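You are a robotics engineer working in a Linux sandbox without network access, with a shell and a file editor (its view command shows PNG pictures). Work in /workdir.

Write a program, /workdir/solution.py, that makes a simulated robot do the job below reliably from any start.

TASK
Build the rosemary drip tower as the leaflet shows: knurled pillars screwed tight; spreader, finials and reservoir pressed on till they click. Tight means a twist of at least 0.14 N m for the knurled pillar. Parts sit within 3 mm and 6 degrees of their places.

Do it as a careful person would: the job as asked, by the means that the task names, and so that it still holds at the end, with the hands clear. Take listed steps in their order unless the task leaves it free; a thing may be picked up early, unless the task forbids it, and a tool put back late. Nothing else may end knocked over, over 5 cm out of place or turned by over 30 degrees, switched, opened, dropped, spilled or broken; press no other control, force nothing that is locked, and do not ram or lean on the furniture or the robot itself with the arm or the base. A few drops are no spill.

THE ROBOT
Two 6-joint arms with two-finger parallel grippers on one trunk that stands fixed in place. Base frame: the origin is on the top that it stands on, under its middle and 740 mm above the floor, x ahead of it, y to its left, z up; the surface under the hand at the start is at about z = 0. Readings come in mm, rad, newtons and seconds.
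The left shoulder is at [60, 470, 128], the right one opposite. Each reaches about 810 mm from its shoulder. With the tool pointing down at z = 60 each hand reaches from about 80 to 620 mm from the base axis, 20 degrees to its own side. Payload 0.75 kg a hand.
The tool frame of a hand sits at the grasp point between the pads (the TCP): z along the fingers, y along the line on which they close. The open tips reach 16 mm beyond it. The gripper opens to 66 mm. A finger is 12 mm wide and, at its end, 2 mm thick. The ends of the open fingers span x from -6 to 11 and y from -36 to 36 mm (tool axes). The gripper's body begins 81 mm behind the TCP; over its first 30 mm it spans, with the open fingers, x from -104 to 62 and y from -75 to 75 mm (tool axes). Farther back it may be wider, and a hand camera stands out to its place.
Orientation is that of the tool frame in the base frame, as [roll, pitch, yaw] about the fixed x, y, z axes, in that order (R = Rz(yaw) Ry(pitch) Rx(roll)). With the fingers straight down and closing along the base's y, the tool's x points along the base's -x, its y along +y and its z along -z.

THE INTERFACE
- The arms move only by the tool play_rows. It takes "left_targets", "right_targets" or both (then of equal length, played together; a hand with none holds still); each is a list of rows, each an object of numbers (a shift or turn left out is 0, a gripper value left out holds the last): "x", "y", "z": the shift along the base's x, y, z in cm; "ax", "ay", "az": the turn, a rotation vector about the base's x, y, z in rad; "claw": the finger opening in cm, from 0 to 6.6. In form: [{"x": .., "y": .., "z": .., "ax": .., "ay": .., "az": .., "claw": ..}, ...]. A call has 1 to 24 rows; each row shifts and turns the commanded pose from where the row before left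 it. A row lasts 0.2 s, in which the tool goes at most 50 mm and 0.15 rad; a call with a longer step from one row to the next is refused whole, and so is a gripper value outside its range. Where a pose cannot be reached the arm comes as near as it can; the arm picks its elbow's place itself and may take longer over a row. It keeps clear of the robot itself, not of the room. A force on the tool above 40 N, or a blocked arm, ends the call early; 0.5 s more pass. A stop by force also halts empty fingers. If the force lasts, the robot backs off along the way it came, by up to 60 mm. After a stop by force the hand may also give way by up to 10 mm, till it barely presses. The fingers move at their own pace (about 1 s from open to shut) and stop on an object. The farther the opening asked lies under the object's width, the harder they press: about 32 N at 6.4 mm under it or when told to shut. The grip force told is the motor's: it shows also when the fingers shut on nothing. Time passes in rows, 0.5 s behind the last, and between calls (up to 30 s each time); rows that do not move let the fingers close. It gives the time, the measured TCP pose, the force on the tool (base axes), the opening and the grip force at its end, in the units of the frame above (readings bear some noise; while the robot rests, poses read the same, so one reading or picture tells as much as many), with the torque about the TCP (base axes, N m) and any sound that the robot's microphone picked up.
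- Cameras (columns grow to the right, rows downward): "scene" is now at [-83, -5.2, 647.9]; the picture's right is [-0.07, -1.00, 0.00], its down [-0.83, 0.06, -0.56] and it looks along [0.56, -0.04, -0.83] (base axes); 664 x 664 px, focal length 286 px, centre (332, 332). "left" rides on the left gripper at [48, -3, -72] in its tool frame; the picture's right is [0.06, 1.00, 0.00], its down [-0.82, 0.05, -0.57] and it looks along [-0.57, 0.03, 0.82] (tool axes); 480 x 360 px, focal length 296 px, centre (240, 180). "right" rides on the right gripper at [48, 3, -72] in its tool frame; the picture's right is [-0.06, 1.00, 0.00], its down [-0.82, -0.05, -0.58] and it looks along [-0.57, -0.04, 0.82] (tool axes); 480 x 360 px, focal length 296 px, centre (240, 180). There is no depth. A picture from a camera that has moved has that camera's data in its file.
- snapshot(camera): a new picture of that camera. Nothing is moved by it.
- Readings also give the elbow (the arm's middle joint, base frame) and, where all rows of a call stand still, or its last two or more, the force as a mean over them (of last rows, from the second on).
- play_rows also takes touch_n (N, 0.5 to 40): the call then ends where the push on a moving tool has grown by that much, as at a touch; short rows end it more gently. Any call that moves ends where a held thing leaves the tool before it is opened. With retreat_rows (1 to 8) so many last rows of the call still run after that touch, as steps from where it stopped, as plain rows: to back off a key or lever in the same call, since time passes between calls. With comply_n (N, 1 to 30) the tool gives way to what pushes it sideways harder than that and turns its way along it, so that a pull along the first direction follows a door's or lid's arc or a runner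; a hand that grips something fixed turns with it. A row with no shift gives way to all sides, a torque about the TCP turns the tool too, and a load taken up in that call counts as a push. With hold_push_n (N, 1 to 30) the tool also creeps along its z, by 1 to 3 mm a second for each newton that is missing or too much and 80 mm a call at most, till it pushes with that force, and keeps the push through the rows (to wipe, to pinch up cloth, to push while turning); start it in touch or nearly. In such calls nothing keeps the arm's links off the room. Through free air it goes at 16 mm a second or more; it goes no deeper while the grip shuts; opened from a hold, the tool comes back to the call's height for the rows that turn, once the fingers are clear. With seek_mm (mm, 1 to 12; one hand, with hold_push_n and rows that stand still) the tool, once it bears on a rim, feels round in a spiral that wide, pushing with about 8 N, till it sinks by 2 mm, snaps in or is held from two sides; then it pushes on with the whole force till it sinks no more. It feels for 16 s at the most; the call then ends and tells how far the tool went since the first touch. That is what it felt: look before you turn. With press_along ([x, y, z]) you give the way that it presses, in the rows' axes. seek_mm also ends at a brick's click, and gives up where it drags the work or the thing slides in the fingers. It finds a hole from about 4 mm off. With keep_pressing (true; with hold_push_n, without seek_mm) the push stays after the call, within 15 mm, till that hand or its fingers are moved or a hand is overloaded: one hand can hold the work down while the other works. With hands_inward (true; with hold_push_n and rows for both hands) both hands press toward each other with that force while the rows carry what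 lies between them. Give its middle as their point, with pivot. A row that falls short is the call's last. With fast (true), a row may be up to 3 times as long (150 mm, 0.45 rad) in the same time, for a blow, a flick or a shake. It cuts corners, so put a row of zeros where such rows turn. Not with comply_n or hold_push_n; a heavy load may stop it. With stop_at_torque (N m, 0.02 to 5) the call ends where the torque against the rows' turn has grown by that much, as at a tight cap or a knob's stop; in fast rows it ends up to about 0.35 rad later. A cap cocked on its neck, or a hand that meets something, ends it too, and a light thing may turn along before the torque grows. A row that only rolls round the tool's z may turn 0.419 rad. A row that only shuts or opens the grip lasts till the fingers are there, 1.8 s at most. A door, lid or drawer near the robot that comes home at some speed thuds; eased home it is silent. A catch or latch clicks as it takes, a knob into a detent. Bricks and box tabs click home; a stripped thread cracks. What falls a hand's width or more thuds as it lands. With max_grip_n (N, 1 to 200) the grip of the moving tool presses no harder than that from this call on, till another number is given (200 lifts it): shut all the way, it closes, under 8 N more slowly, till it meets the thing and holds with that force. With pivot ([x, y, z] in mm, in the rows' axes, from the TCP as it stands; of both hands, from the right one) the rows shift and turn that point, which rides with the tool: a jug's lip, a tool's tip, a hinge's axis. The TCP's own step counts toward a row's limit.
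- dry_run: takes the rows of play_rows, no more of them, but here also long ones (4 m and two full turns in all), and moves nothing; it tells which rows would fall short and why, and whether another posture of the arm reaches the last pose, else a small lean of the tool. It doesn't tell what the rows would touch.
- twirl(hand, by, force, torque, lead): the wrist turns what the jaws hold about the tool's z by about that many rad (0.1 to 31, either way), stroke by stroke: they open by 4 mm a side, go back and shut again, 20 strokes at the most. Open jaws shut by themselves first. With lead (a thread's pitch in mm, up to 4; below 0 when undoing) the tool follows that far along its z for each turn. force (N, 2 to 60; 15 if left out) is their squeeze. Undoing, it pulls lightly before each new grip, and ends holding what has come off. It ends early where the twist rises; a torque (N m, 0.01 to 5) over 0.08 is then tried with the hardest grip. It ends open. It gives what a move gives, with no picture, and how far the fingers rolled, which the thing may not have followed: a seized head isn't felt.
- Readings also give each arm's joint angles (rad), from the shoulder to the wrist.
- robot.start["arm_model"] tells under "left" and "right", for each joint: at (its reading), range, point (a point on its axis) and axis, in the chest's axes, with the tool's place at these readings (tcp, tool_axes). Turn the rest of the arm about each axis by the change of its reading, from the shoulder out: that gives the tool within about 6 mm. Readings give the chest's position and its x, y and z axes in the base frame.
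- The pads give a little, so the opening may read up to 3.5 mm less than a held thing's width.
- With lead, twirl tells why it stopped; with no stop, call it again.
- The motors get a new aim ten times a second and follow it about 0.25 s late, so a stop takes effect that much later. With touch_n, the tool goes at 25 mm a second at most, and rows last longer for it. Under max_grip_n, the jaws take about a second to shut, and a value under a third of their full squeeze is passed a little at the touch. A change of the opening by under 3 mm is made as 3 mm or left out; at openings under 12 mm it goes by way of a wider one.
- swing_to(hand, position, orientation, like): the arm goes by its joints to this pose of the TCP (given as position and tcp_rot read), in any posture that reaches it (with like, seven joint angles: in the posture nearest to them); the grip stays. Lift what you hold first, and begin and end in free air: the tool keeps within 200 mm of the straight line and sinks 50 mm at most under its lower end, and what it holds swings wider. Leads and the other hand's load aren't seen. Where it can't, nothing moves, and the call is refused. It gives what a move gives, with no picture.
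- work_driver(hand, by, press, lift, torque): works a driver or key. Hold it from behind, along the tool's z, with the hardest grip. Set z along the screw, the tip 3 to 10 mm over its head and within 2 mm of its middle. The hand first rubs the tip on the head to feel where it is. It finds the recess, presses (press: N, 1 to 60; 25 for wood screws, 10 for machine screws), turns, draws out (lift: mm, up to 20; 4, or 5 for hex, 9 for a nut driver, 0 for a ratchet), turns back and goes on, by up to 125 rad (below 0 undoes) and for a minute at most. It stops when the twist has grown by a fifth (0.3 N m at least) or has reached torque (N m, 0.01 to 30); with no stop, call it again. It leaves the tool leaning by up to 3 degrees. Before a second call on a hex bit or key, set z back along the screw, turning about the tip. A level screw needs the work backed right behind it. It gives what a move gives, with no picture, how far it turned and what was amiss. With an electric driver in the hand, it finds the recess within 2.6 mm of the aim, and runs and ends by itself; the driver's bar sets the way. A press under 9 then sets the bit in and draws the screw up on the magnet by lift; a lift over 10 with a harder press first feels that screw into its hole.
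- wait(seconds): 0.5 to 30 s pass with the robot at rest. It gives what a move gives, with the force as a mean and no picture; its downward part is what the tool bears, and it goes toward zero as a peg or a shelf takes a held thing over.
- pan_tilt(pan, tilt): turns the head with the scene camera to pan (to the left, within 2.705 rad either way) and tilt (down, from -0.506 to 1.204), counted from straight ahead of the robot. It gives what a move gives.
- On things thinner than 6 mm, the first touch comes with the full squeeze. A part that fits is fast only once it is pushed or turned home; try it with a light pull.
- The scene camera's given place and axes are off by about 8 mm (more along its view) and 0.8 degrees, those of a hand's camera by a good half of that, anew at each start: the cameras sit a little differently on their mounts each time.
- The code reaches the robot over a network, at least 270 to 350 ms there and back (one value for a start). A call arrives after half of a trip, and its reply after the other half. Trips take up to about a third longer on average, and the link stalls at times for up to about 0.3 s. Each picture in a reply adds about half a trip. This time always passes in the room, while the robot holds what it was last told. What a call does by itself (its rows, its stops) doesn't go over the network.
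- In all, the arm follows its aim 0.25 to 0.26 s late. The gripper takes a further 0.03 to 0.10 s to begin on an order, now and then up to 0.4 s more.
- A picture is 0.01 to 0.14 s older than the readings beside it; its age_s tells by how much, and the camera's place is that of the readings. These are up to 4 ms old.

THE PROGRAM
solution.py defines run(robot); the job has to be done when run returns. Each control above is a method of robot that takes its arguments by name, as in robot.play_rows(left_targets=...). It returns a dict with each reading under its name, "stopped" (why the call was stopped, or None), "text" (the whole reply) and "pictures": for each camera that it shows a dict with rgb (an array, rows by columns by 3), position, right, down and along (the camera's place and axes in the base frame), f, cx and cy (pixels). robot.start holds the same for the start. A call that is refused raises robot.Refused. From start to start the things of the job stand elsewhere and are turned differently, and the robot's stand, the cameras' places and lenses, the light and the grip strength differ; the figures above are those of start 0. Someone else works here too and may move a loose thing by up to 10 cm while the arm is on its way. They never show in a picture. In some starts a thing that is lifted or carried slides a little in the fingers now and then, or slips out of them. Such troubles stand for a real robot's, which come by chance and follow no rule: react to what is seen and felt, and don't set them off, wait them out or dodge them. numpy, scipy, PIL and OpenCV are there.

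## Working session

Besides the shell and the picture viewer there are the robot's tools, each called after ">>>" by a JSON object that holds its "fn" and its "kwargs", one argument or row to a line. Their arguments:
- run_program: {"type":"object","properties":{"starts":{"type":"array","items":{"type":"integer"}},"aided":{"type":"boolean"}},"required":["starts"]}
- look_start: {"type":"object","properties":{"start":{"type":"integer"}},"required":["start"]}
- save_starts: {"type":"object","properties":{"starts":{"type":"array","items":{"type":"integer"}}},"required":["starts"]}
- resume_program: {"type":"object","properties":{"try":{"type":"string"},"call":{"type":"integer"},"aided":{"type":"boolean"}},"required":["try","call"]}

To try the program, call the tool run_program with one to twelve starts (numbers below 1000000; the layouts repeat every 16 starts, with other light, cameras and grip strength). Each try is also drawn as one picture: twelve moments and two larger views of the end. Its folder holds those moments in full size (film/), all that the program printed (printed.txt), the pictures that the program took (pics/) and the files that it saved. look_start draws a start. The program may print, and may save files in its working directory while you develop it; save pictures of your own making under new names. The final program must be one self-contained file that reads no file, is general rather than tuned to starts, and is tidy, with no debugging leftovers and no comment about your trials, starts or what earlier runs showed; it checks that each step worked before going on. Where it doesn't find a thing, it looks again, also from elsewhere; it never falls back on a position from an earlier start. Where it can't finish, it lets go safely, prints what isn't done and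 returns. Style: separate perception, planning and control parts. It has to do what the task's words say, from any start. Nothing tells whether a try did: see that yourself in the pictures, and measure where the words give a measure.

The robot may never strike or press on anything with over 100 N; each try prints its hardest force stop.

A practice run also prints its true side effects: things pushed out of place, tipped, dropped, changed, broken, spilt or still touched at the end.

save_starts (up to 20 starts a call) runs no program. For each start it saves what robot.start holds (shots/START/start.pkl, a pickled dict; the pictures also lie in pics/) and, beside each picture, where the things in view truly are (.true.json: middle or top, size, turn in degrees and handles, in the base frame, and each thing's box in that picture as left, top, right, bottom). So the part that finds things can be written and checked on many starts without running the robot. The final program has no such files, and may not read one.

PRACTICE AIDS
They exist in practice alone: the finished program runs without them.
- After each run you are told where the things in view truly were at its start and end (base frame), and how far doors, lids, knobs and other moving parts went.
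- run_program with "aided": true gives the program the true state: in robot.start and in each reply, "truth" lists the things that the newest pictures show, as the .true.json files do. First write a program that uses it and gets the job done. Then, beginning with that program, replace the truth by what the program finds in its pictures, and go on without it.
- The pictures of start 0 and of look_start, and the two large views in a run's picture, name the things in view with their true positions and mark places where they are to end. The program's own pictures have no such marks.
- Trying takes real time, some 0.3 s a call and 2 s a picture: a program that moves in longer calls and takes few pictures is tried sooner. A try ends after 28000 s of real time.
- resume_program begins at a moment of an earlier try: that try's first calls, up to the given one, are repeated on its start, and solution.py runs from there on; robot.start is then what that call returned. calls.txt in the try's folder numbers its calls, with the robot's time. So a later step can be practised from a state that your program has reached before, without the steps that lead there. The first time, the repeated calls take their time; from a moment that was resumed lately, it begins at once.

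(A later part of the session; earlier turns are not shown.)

```bash
cd /workdir; wc -l src/*; cat fin mk; cat dev/x8.py
```

```text
   261 src/a_geometry.py
   160 src/b_kit.py
    74 src/c_arm.py
   227 src/d_picture.py
   211 src/e_world.py
   195 src/f_find.py
   267 src/g_sight.py
   400 src/h_plan.py
   221 src/i_control.py
   584 src/j_job.py
  2600 total
#!/usr/bin/env python3
# final build: src/*.py without dev lines -> solution.py
import glob,ast,re
out=[]
for f in sorted(glob.glob('/workdir/src/*.py')):
    L=[l for l in open(f).read().splitlines() if not l.strip().startswith('say(') and not l.rstrip().endswith('# dev')]
    out.append('\n'.join(L).strip('\n'))
txt='\n\n\n'.join(out)+'\n'; ast.parse(txt)
open('/workdir/solution.py','w').write(txt)
print(len(txt.splitlines()),'lines; longest',max(map(len,txt.splitlines())))
#!/bin/bash
# mk [resume-checkpoint] [stop-kind] : dev build
cd /workdir; { echo "import os; os.environ['OPENBLAS_NUM_THREADS']='1'"; cat src/*.py; echo "RESUME='${1:+/workdir/runs/$1.pkl}'; STOP='$2'; KEEP=${KEEP:-1}"; cat dev/tail.py $EXP; } > solution.py; python3 -c "import ast;ast.parse(open('solution.py').read())"
# drag test
def experiment(job):
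    k0=int(os.path.basename(os.getcwd()).split('start')[1]); job.prepare(); W=job.world
    def truth(kind,near):
        T=[t for t in job.robot.snapshot(camera='scene').get('truth') or [] if NAMES.get(t['name'],t['name'])==kind]
        return min([np.array(t['centre']) for t in T],key=lambda c:np.linalg.norm(c-near),default=near*0)
    def lay(b):
        for spot,a in itertools.product(free_spots(W,b),range(0,360,60)):
            c=plan_carry(W,b,b.pose,shifted(b.shape.laid(rot_z(a*DEG)@rot_y(np.pi/2)),spot),35)
            if c: job.pick(b,c,[]); job.at_work.set_down(c.place); return
    def drag(b):
        c=plan_drag(W,b)
        if not c: return print('DRAG none',b.kind)
        p0=b.middle; b.doubtful=True; job.fitter(c.hand).drag(b,c); job.at_work.withdraw(); job.scout.clear_doubts()
        print('DRAG',b.kind,'tilt',round(tilt_of(b.pose)/DEG),'asked',(c.place-c.pick)[:2,3],'went',(b.middle-p0)[:2],'lost' if b.lost else '')
    for kind in (('saucer','ring','finial','beaker','plain pillar'),('lid','spreader','basket','reservoir','filter','knurled pillar'))[k0%2]:
        b=W.all_of(kind)[0]
        if kind in ('beaker','plain pillar','reservoir','filter','knurled pillar'): job.insist(lay,b)
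        job.insist(drag,b)
```

```bash
cd /workdir && cat src/j_job.py
```

```text
class Arms(dict):
    """Both arms by their side; one works at a time."""

    @property
    def clicks(self):
        return sum(arm.clicks for arm in self.values())

    def park(self, but=None):
        for side, arm in self.items():
            if side != but and np.linalg.norm(difference(rest_pose(side), arm.hand.pose)) > 40:
                arm.travel(rest_pose(side))

    def call_on(self, side):
        self.park(but=side)
        return self[side]


# ======================================================================================
# Control: taking the cameras to where they can see
# ======================================================================================

SURVEY_NEAR = [(inward * DEG, 260, 200, -25 * DEG) for inward in (-15, 22, 60, 97)]
SURVEY_FAR = [(inward * DEG, 390, 210, -10 * DEG) for inward in (82, 62, 42, 22, 2, -16)]
SECOND_SURVEY = [*[(inward * DEG, 290, 180, -8 * DEG, 65 * DEG) for inward in range(-30, 90, 28)],
                 *[(inward * DEG, 450, 160, 0, -40 * DEG) for inward in range(75, -10, -16)]]
BASE_VIEWS = [(0, -10 * DEG, 300), (50 * DEG, 5 * DEG, 230), (-50 * DEG, 5 * DEG, 230), (0, 32 * DEG, 270)]
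CLOSE_VIEWS = [(-55 * DEG, 8 * DEG, 170), (0, -12 * DEG, 170), (55 * DEG, 8 * DEG, 170)]
SIDE_VIEWS = [(-45 * DEG, 22 * DEG, 150), (0, 30 * DEG, 150), (45 * DEG, 22 * DEG, 150)]
TOWER_VIEWS = [(0, 15 * DEG, 300), (35 * DEG, 15 * DEG, 300)]
WHOLE_VIEWS = [(-8 * DEG, 20 * DEG, 290), (25 * DEG, 20 * DEG, 290), (58 * DEG, 20 * DEG, 290)]
HIGH_VIEWS = [(-45 * DEG, 0, 400), (0, -10 * DEG, 400), (45 * DEG, 0, 400)]
# Farther out to either side than this stand other people's things, which may be that high.
OWN_PLACE, STRANGE_HEIGHT = 540, 140
# The arms cannot well hold their cameras over what is higher than this.
HIGH_UP = 230


class Scout:
    def __init__(self, arms, sight):
        self.arms, self.sight, self.world = arms, sight, sight.world

    def pictures_from(self, side, views):
        """Yields a picture from each view, taken higher up where something is in the way."""
        arm = self.arms.call_on(side)
        for view in views:
            try:
                arm.travel(clear_view(Room(self.world, arm.hand, FULLY_OPEN), view))
                if arm.hand.opening < FULLY_OPEN - 6:
                    arm.open_to(FULLY_OPEN)
                yield self.sight.take(side)
            except Mishap as trouble:
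                print(f"A view is left out: {trouble}.")

    def side_for(self, point):
        return min(SIDES, key=lambda side: abs(flat_distance(point, SHOULDER[side]) - 380))

    def pictures_of(self, point, views):
        side = self.side_for(point)
        unknown = [body.shape.height for body in self.world.bodies if body.lost]
        lowest = max([45 if abs(point[1]) < OWN_PLACE else STRANGE_HEIGHT, *unknown]) + 35
        pictures = list(self.pictures_from(side, [view_of(side, point, *view, lowest) for view in views]))
        self.sight.review(pictures)
        return pictures

    def glance_at_tower(self, side, base):
        """Sees where the tower stands now, for its base doesn't show from above the parts on it."""
        for picture in self.pictures_from(side, [view_of(side, base.middle + 25 * UP, *view, 120) for view in TOWER_VIEWS]):
            match = self.sight.study(picture, base, BASE_SLID)
            if match and match.support > FAINT:
                return
        base.doubtful = True
        self.locate_tower(base)

    def locate_tower(self, base):
        """Finds a tower that has been moved: if need be from above, but first without moving an arm."""
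        if not self.sight.find_tower([self.sight.take(camera) for camera in (*SIDES, "scene")], base):
            side = self.side_for(base.middle)
            top = max(body.pose[2, 3] + body.shape.height for body in self.world.present() if body.root is base)
            pictures = list(self.pictures_from(side, [view_of(side, base.middle, *view, top + 60) for view in HIGH_VIEWS]))
            self.arms.park()
            if not self.sight.find_tower([*pictures, self.sight.take("scene")], base):
                raise Mishap("the tower is nowhere to be seen")

    def survey_tower(self, top):
        """Looks at the whole tower from all round, and tells how well each part shows where it should be."""
        middle = (top.root.middle + 2 * top.middle) / 3
        pictures = [picture for side in SIDES
                    for picture in self.pictures_from(side, [view_of(side, middle, *view, 120) for view in WHOLE_VIEWS])]
        return self.sight.review_tower(pictures, top.root)

    def sweep(self, views):
        pictures = [picture for side in SIDES for picture in self.pictures_from(side, [sweep_view(side, *v) for v in views])]
        self.arms.park()
        pictures.append(self.sight.take("scene"))
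        self.sight.review(pictures)
        return pictures

    def overview(self):
        """A picture of the scene that shows the base, for which the head turns if need be."""
        self.arms.park()
        for pan, tilt in ((0, 1.1), (0.4, 0.9), (-0.4, 0.9), (0, 0.8)):
            picture = self.sight.take("scene")
            if base := self.sight.find_base(picture):
                return picture, base
            self.sight.turn_head(pan, tilt)
        raise Mishap("the tower's base is nowhere to be seen")

    def survey(self):
        """Finds the base and the parts, and learns the arms' errors on the way."""
        overview, base = self.overview()
        leaflet = self.sight.find_leaflet(overview)
        close, wide = [], []
        for side in SIDES:
            wide += self.pictures_from(side, [sweep_view(side, *view) for view in SURVEY_NEAR])
            close += self.pictures_from(side, [view_of(side, base.middle, *view, 150) for view in BASE_VIEWS])
            wide += self.pictures_from(side, [sweep_view(side, *view) for view in SURVEY_FAR])
        pictures = [*close, *wide, overview]
        self.sight.review(pictures)
        if leaflet:
            self.sight.track(overview, leaflet)
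        self.sight.take_stock(pictures)
        self.clear_doubts(pictures)
        if not any(body.lost for body in self.world.bodies):
            self.sight.keep_backdrop(pictures)
        return base

    def floors(self, kind):
        tops = [body.pose[2, 3] + body.shape.solids[0].high[2] for body in self.world.present()
                if body.root.kind in ("base", "rack") and not body.shape.round]
        return list(dict.fromkeys([HOLDER_HEIGHTS.get(kind, 2), 2, *tops]))

    def inspect(self, body, points):
        """Looks closely for a lost body at one point after the other till it shows for sure, and goes by the best look."""
        looks = []
        for point in points:
            pictures = self.pictures_of(point, BASE_VIEWS if body.shape.reach > 60 else CLOSE_VIEWS)
            floors = [floor for floor in self.floors(body.kind) if abs(point[2] - floor) < 70]
            found = self.sight.find(pictures, body.kind, floors, True, point) if pictures else []
            say("   inspect", body.kind, point, *[f"{s.middle} {tilt_of(s.pose) / DEG:.0f} {s.support:.2f}" for s in found[:2]])
            looks += [(sighting, pictures) for sighting in found if sighting.support > SEEN - 0.06]
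            if found and found[0].support > SURE:
                break
        if looks:
            sighting, pictures = max(looks, key=lambda look: look[0].support)
            T, spread = self.sight.settled(sighting)
            self.world.put(body, nearest_spin(body.kind, T, body.pose), spread)
            self.sight.review(pictures, [body])
            body.inspected = True
        return not body.lost

    def search(self, body, earlier):
        """Looks for a lost body ever farther afield. One that no hand has been at yet is first taken to be standing."""
        rounds = (lambda: earlier or self.pictures_of(body.middle * LEVEL, BASE_VIEWS[:3]),
                  lambda: self.sweep(SECOND_SURVEY), lambda: self.sweep(SURVEY_NEAR + SURVEY_FAR))
        for pictures in rounds:
            found = self.sight.find(pictures(), body.kind, self.floors(body.kind), not earlier or pictures is rounds[-1])
            if self.inspect(body, [sighting.middle for sighting in found[:3] if sighting.support > FAINT]):
                return
        body.sought = True
        print(f"The {body.kind} is nowhere to be seen.")

    def clear_doubts(self, earlier=None):
        for body in self.world.bodies:
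            if body.doubtful:
                body.lost, body.doubtful = True, False
                self.inspect(body, [body.middle])
        for body in self.world.bodies:
            if body.lost and not body.sought:
                self.search(body, earlier)


# ======================================================================================
# Control: taking a part and fitting it
# ======================================================================================

TIGHT, TAPS = 0.17, 16
# A stroke has to fit into one call, since each call counts the torque's growth afresh.
STROKE, STROKES = 3.3, 14


class Fitter:
    """One arm at work, guided by its camera."""

    def __init__(self, arm, sight):
        self.arm, self.hand, self.sight, self.world = arm, arm.hand, sight, sight.world

    def expect(self, body, *slacks, least=GONE):
        """Brings the body's pose up to date from a new picture, which has to show it unless it is mostly hidden."""
        match = self.sight.look(self.arm.side, body, *slacks)
        if match and match.share > 0.3 and match.support < least:
            raise Mishap(f"the {body.kind} is not where it should be")

    def aim_at(self, part):
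        """Brings a fitted part's pose up to date from a new picture, which has to show the tower in its place."""
        self.sight.look(self.arm.side, part)
        if part.root.doubtful:
            raise Mishap("the tower is not where it should be")

    def pick(self, body, carry):
        arm, grip = self.arm, inverse(body.pose) @ carry.pick
        arm.travel(backed(carry.pick, STAND_OFF))
        arm.open_to(carry.grip.opening)
        body.doubtful = True
        self.expect(body, PART_SLID)
        arm.glide(backed(body.pose @ grip, 28))
        self.expect(body, PART_SLID, least=GONE if body.inspected else SEEN - 0.1)
        arm.glide(backed(body.pose @ grip, 4), 6)
        arm.settle(body.pose @ grip, 1.0)
        if not arm.shut_on(carry.grip.width, GENTLE_GRIPS.get(body.kind, FULL_GRIP)):
            raise Mishap(f"the fingers did not shut on the {body.kind}")
        say("  width", self.hand.opening, carry.grip.width, arm.miss(body.pose @ grip), arm.reply[f"{arm.side}_grasp_force"])
        self.world.grasp(body, self.hand)
        arm.load, body.doubtful = body, False
        arm.glide(raised(self.hand.pose, PICK_LIFT), 7)
        self.expect(body, ASKEW, FAR_ASKEW)

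    def place(self, seat):
        arm, body, step = self.arm, self.arm.load, seat.step
        room = Room(self.world, self.hand, arm.release_opening, but=[body])
        cost, tool = best_stop(room, seat.pose @ spins(body.kind) @ inverse(body.local), seat.clearing, 35)
        if cost == np.inf:
            raise Mishap(f"the {body.kind} cannot be fitted as it is held")
        spin = inverse(seat.pose) @ tool @ body.local
        say("  place cost", round(cost, 1), self.hand.readings_for(tool))

        def goal():
            return seat.pose @ spin @ inverse(body.local)

        arm.travel(raised(goal(), seat.clearing + 12))
        self.expect(body, ASKEW, FAR_ASKEW)
        if seat.base.doubtful:
            raise Mishap("the tower is not where it should be")
        arm.glide(raised(goal(), seat.clearing))
        arm.glide(raised(goal(), step.depth + 7), 8)
        height = self.insert(goal, seat)
        arm.let_go()
        self.world.put(body, raised(seat.pose, max(height, 0) * step.drags), SEATED, seat.carrier)
        self.world.loosen(body.root, JOSTLED)

    def insert(self, goal, seat):
        """Lowers the part onto its host and tells how high it stays. Where it lands on a rim, it tries a little aside."""
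        arm, step, guess, drift = self.arm, seat.step, Guess(np.zeros(3)), np.zeros(3)
        level, engaged = step.depth - 1, step.depth - 3.5
        for tap in range(TAPS):
            self.expect(arm.load, ASKEW, FAR_ASKEW)
            aim = guess.best() - drift
            line = shifted(goal(), aim)
            arm.settle(raised(line, level + 3.5), 0.5, 1.0)
            reached = aim + arm.lower(line, engaged if step.drags or tap % 4 == 3 else 0)
            say("    tap", guess.best()[:2], reached)
            if reached[2] < (engaged - 1 if step.drags else min(max(1.8, step.depth / 6) + tap / 3, 0.4 * step.depth, 4)):
                return reached[2]
            if reached[2] < level - 2:
                guess = Guess(guess.best())
            guess.missed(reached)
            drift += 0.35 * (np.clip(reached - aim, -2, 2) * LEVEL - drift)
            level = reached[2]
            arm.glide(raised(self.hand.pose, 4))
            self.world.loosen(seat.base, JOSTLED / 12)
        raise Mishap(f"the {arm.load.kind} does not go in")

    def shift(self, body, carry, step):
        """Takes a fitted part's weight off its seat and moves it a step aside, within the play of the joints below."""
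        arm, grip = self.arm, inverse(upright(body.pose)) @ carry.pick
        arm.travel(backed(carry.pick, STAND_OFF))
        arm.open_to(carry.grip.opening)
        for distance in (28, 4):
            self.expect(body)
            line = upright(body.pose) @ grip
            arm.glide(backed(line, distance), 6)
        arm.settle(line)
        if not arm.shut_on(carry.grip.width, LIGHT_GRIP):
            raise Mishap(f"the fingers did not shut on the {body.kind}")
        across = line[:3, 1]
        goal = shifted(self.hand.pose, step + UP - across * (across @ arm.miss(line)))
        say("  shift", step, "width", self.hand.opening, "miss", arm.miss(line), "across", across)
        arm.glide(goal, 0.7)
        arm.settle(goal, 0.4, 0.7)
        say("  shifted", arm.miss(goal))
        arm.open_to(carry.grip.opening)
        arm.glide(backed(self.hand.pose, 35), 8)

    def set_down(self, tool):
        """Leaves the part on the table, going by feel."""
        arm, body = self.arm, self.arm.load
        arm.travel(raised(tool, PICK_LIFT))
        arm.glide(raised(tool, 12), 6)
        arm.lower(raised(tool, -1))
        body.doubtful = True
        arm.let_go()

    def drag(self, body, carry):
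        """Draws a part over the table, bearing on it lightly with the shut fingertips."""
        arm = self.arm
        arm.open_to(0)
        arm.travel(raised(carry.pick, PICK_LIFT))
        arm.glide(carry.pick, 6)
        arm.lower(raised(carry.pick, -13))
        for line in np.linspace(carry.pick, carry.place, 8):
            arm.bear(line, 5)
        body.local = shifted(body.local, (carry.place - carry.pick)[:3, 3])
        arm.ease_off()
        arm.glide(raised(self.hand.pose, PICK_LIFT), 8)

    def withdraw(self):
        """Gets the hand clear and empty after a mishap."""
        arm, body = self.arm, self.arm.load
        arm.await_fingers()
        if body and self.hand.opening > 3:
            arm.glide(raised(self.hand.pose, 55 * (self.hand.pose[2, 3] < 330)), 5)
            self.set_down(plan_set_down(self.world, self.hand, body))
        else:
            if body:
                body.lost = True
            arm.let_go()

    def press(self, body, tool, travel):
        """Pushes a part ever harder with the fingertips till it clicks, or rests after that travel; tells how far it went."""
        arm, clicks, sunk = self.arm, self.arm.clicks, -np.inf
        arm.travel(raised(body.pose @ tool, 22))
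        self.aim_at(body)
        arm.open_to(PRESSES[body.kind][0])
        line = upright(body.pose) @ tool
        arm.settle(raised(line, 8))
        line = shifted(line, arm.lower(raised(line, -travel)) * LEVEL)
        with expecting_stop("force"):
            for _ in arm.push(line, range(6, 34, 3)):
                say("   press", _, arm.miss(line), arm.reply[f"{arm.side}_wrist_force"], round(travel, 1))
                before, sunk = sunk, -arm.height_above(line)
                if arm.clicks > clicks or travel - 0.3 < sunk < before + 0.3 or np.linalg.norm(arm.miss(line)) > travel + 5:
                    break
        arm.ease_off()
        arm.glide(raised(line, 22), 8)
        arm.open_to(FULLY_OPEN)
        self.world.loosen(body.root, JOSTLED)
        return sunk

    def screw(self, pillar, grip):
        """Turns a pillar stroke by stroke, bearing on it so that the base stays, till the twist stops two strokes."""
        arm, hand, stops = self.arm, self.hand, 0
        arm.travel(backed(pillar.pose @ grip, STAND_OFF + 10))
        arm.open_to(40)
        for _ in range(STROKES):
            self.aim_at(pillar)
            arm.settle(upright(pillar.pose) @ grip, 0.8, 2)
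            line, start = hand.pose, hand.q[5]
            arm.open_to(0)
            arm.bear(line, 12)
            stops = (stops + 1) * arm.twist(0.9 if stops else STROKE, TIGHT)
            say("  stroke", round(hand.q[5] - start, 2), arm.miss(line), arm.reply[f"{arm.side}_torque"], arm.reply[f"{arm.side}_wrist_force"])
            pillar.local[2, 3] = max(pillar.local[2, 3] - THREAD_PITCH * (hand.q[5] - start) / (2 * np.pi), BASE_TOP)
            arm.ease_off()
            arm.open_to(40)
            self.world.loosen(pillar.root, JOSTLED)
            if stops == 2:
                return arm.glide(backed(hand.pose, 60), 10)
            arm.roll(start - hand.q[5])
        raise Mishap("the pillar does not get tight")


# ======================================================================================
# The job
# ======================================================================================


ATTEMPTS = 8


class Job:
    def __init__(self, robot):
        self.robot, self.world = robot, World()
        self.sight = Sight(robot, self.world)
        self.arms = Arms({side: Arm(robot, self.world, hand) for side, hand in self.world.hands.items()})
        self.scout = Scout(self.arms, self.sight)
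        self.at_work = Fitter(self.arms["left"], self.sight)
        self.tower, self.seats, self.studs = {}, {}, None

    def seat(self, step, number):
        hosts = self.tower[step.host]
        if step.count > len(hosts):
            return Seat(step, hosts, self.studs[number])
        return Seat(step, hosts if step.count < len(hosts) else [hosts[number]])

    def fitter(self, hand):
        self.at_work = Fitter(self.arms.call_on(hand.side), self.sight)
        return self.at_work

    def insist(self, action, *arguments):
        """Does an action; after a mishap it clears the hand, looks what has become of things and tries again."""
        base, mishap = self.tower["base"][0], None
        for _ in range(ATTEMPTS):
            try:
                if base.doubtful:
                    self.scout.locate_tower(base)
                if mishap:
                    self.at_work.withdraw()
                self.scout.clear_doubts()
                return action(*arguments)
            except Mishap as trouble:
                mishap = trouble
                print(f"Trying again: {mishap}.")
        raise mishap

    def fetch(self, seat, shunned):
        """Picks up a part for the seat."""
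        loose = [body for body in self.world.all_of(seat.step.kind) if not body.carrier and not body.lost]
        loose = [body for body in loose if seat.is_blocked_by(body)] or loose
        plans = [(carry, body) for body in loose
                 if (carry := plan_carry(self.world, body, body.pose, seat.pose, seat.clearing, shunned))]
        if not plans:
            raise Mishap(self.make_handy(loose, seat, shunned))
        carry, body = min(plans, key=lambda plan: plan[0].cost)
        self.pick(body, carry, shunned)
        return body

    def pick(self, body, carry, shunned):
        say(body.kind, carry.hand.side, round(180 - tilt_of(carry.place) / DEG), "cost", round(carry.cost, 1))
        shunned.append((carry.hand.side, carry.pick))
        self.fitter(carry.hand).pick(body, carry)

    def make_handy(self, loose, seat, shunned):
        """Moves a part that no hand can take straight to its seat to a handier spot, and tells how that went."""
        kind = seat.step.kind
        for body in loose:
            if carry := plan_stopover(self.world, body, seat, shunned):
                self.pick(body, carry, shunned)
                self.at_work.set_down(carry.place)
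                return f"the {kind} had to be moved first"
        shunned.clear()
        for body in self.world.all_of(kind):
            body.doubtful, body.sought = body in loose, False
        for body in loose:
            if body.inspected and (carry := plan_drag(self.world, body)):
                self.fitter(carry.hand).drag(body, carry)
                return f"the {kind} had to be drawn into the open"
        return f"no {kind} can be {'reached' if loose else 'found'}"

    def bring(self, seat, shunned):
        body = self.fetch(seat, shunned)
        self.at_work.place(seat)
        self.check(body, seat)
        return body

    def check(self, body, seat):
        """Makes sure that a part sits in its seat; a first doubt is cleared up from other sides."""
        match = self.sight.look(self.at_work.arm.side, body, ASKEW)
        say("  seated", difference(body.pose, seat.pose)[:3], round(tilt_of(body.pose) / DEG, 1))
        if not (seat.holds(body) and match and match.support > GONE):
            self.check_closely(body, seat)

    def check_closely(self, body, seat):
        rivals = [body.pose] + [raised(seat.pose, height) for height in np.arange(0, seat.step.depth + 4, 10)]
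        self.world.put(body, seat.pose, SEATED, seat.carrier)
        pictures = self.scout.pictures_of(body.middle, SIDE_VIEWS if body.middle[2] > HIGH_UP else CLOSE_VIEWS)
        sighting = self.sight.reconsider(pictures, body, rivals)
        if sighting.support < GONE or not seat.holds(sighting):
            self.world.put(body, sighting.pose, ASKEW / 4)
            body.doubtful = sighting.support < FAINT
            raise Mishap(f"the {body.kind} does not sit right")
        body.local[2, 3] += max(sighting.pose[2, 3] - body.pose[2, 3], 0)

    def press(self, body, travel):
        self.world.put(body, upright(body.pose), SEATED, body.carrier)
        hand, tool = plan_press(self.world, body)
        say("  press with", hand.side, round(180 - tilt_of(tool) / DEG))
        return self.fitter(hand).press(body, tool, travel)

    def click_home(self, body, seat, clicks):
        if self.arms.clicks == clicks:
            self.press(body, seat.step.travel + 4)
        if self.arms.clicks == clicks:
            raise Mishap(f"the {body.kind} did not click")
        body.local[2, 3] -= seat.step.travel

    def slide_home(self, body, seat):
        height = max(body.pose[2, 3] - seat.pose[2, 3], 0)
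        sunk = self.press(body, height)
        body.local[2, 3] -= np.clip(sunk, -8, height)
        if sunk < height - 1.5:
            raise Mishap(f"the {body.kind} did not go home")

    def plug_home(self, body, seat):
        """A plug may stay askew till the full push lays its head flat."""
        self.press(body, max(body.pose[2, 3] - seat.pose[2, 3], 0) + 4)
        self.world.put(body, seat.pose, SEATED, seat.carrier)
        sighting = self.sight.measure(self.scout.pictures_of(body.middle, SIDE_VIEWS), body)
        if sighting.support < GONE or tilt_of(sighting.pose) > 3.5 * DEG or sighting.pose[2, 3] > seat.pose[2, 3] + 1.2:
            body.local[2, 3] += max(sighting.pose[2, 3] - body.pose[2, 3], 0)
            raise Mishap(f"the {body.kind} does not sit flat")

    def screw_home(self, pillar):
        hand, grip = plan_twist(self.world, pillar)
        self.fitter(hand).screw(pillar, grip)

    def inspect_tower(self, top):
        """Tells how well each part shows in its seat. A lid that was found off its seat is first put back."""
        lids = self.tower.get("lid", ())
        for lid in lids:
            if lid.root is lid:
                self.bring(self.seats[lid], [])
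        supports = self.scout.survey_tower(top)
        for lid in lids:
            say("  lid", round(supports.get(lid, 0), 2), difference(lid.pose, self.seats[lid].pose)[:3])
            if supports.get(lid, 0) < SEEN or not self.seats[lid].holds(lid):
                self.check_closely(lid, self.seats[lid])
        return supports

    def put_plumb(self, allowed, *kinds):
        """Moves the top parts of a stack till they stand within the allowed distance of the base's axis.

        Where they spring back, it moves them beyond it.
        """
        parts = [self.tower[kind][0] for kind in kinds]
        for gain in (1, 1.5, 1.8, 1.8, 1.5, 0):
            self.inspect_tower(parts[0])
            offsets = np.array([(part.middle - part.root.middle) * LEVEL for part in parts])
            say("  plumb", offsets[:, :2].ravel(), "truth", true_offsets(parts))
            if np.linalg.norm(offsets, axis=1).max() < allowed:
                return
            carry = plan_shift(self.world, parts[0])
            if not (carry and gain):
                break
            self.fitter(carry.hand).shift(parts[0], carry, -gain * offsets.mean(0))
        print(f"The {kinds[-1]} stays {np.linalg.norm(offsets[-1]):.1f} mm off the base's axis.")

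    def fit(self, step, number):
        seat, clicks = self.seat(step, number), self.arms.clicks
        self.insist(self.scout.glance_at_tower, self.at_work.arm.side, seat.base)
        body = self.insist(self.bring, seat, [])
        if step.fit == "screw":
            self.insist(self.screw_home, body)
        elif step.fit == "click":
            self.insist(self.click_home, body, seat, clicks)
        elif step.fit == "sleeve":
            self.insist(self.slide_home, body, seat)
        elif step.fit == "plug":
            self.insist(self.plug_home, body, seat)
        self.tower.setdefault(step.kind, []).append(body)
        self.seats[body] = seat
        if step.kind in STACKS:
            self.insist(self.put_plumb, *STACKS[step.kind])

    def prepare(self):
        """Looks around, and decides to begin with the stud that is farther from the pillars."""
        base = self.scout.survey()
        self.tower["base"], pillar = [base], self.world.all_of("knurled pillar")[0]
        self.studs = sorted((-SPAN, SPAN), key=lambda x: -flat_distance(apply(base.pose, (x, 0, 0)), pillar.middle))

    def build(self):
        self.prepare()
        for step in STEPS:
            for number in range(step.count):
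                self.fit(step, number)

    def verify(self):
        """Makes sure that all parts still sit in their seats; those above the ring are in plain view."""
        supports = self.insist(self.inspect_tower, self.tower["reservoir"][0])
        say("  verify", *[f"{b.kind[:3]}{100 * s:.0f}" for b, s in supports.items()])
        for body, support in supports.items():
            if support < (SEEN if body.middle[2] > self.tower["ring"][0].middle[2] else GONE) - 0.08:
                raise Mishap(f"the {body.kind} no longer shows in its seat")

    def stand_down(self):
        """Leaves both hands empty and clear of the tower."""
        for action in (self.at_work.withdraw, self.arms.park):
            try:
                action()
            except Mishap as trouble:
                print(f"While standing down: {trouble}.")

    def do(self):
        try:
            self.build()
            self.verify()
            self.insist(self.arms.park)
            print("The tower is built.")
        except Mishap as trouble:
            self.stand_down()
            missing = [step.kind for step in STEPS if len(self.tower.get(step.kind, ())) < step.count]
            print(f"Giving up: {trouble}. Not fitted: {', '.join(missing) or 'nothing'}.")


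def run(robot):
    Job(robot).do()
```

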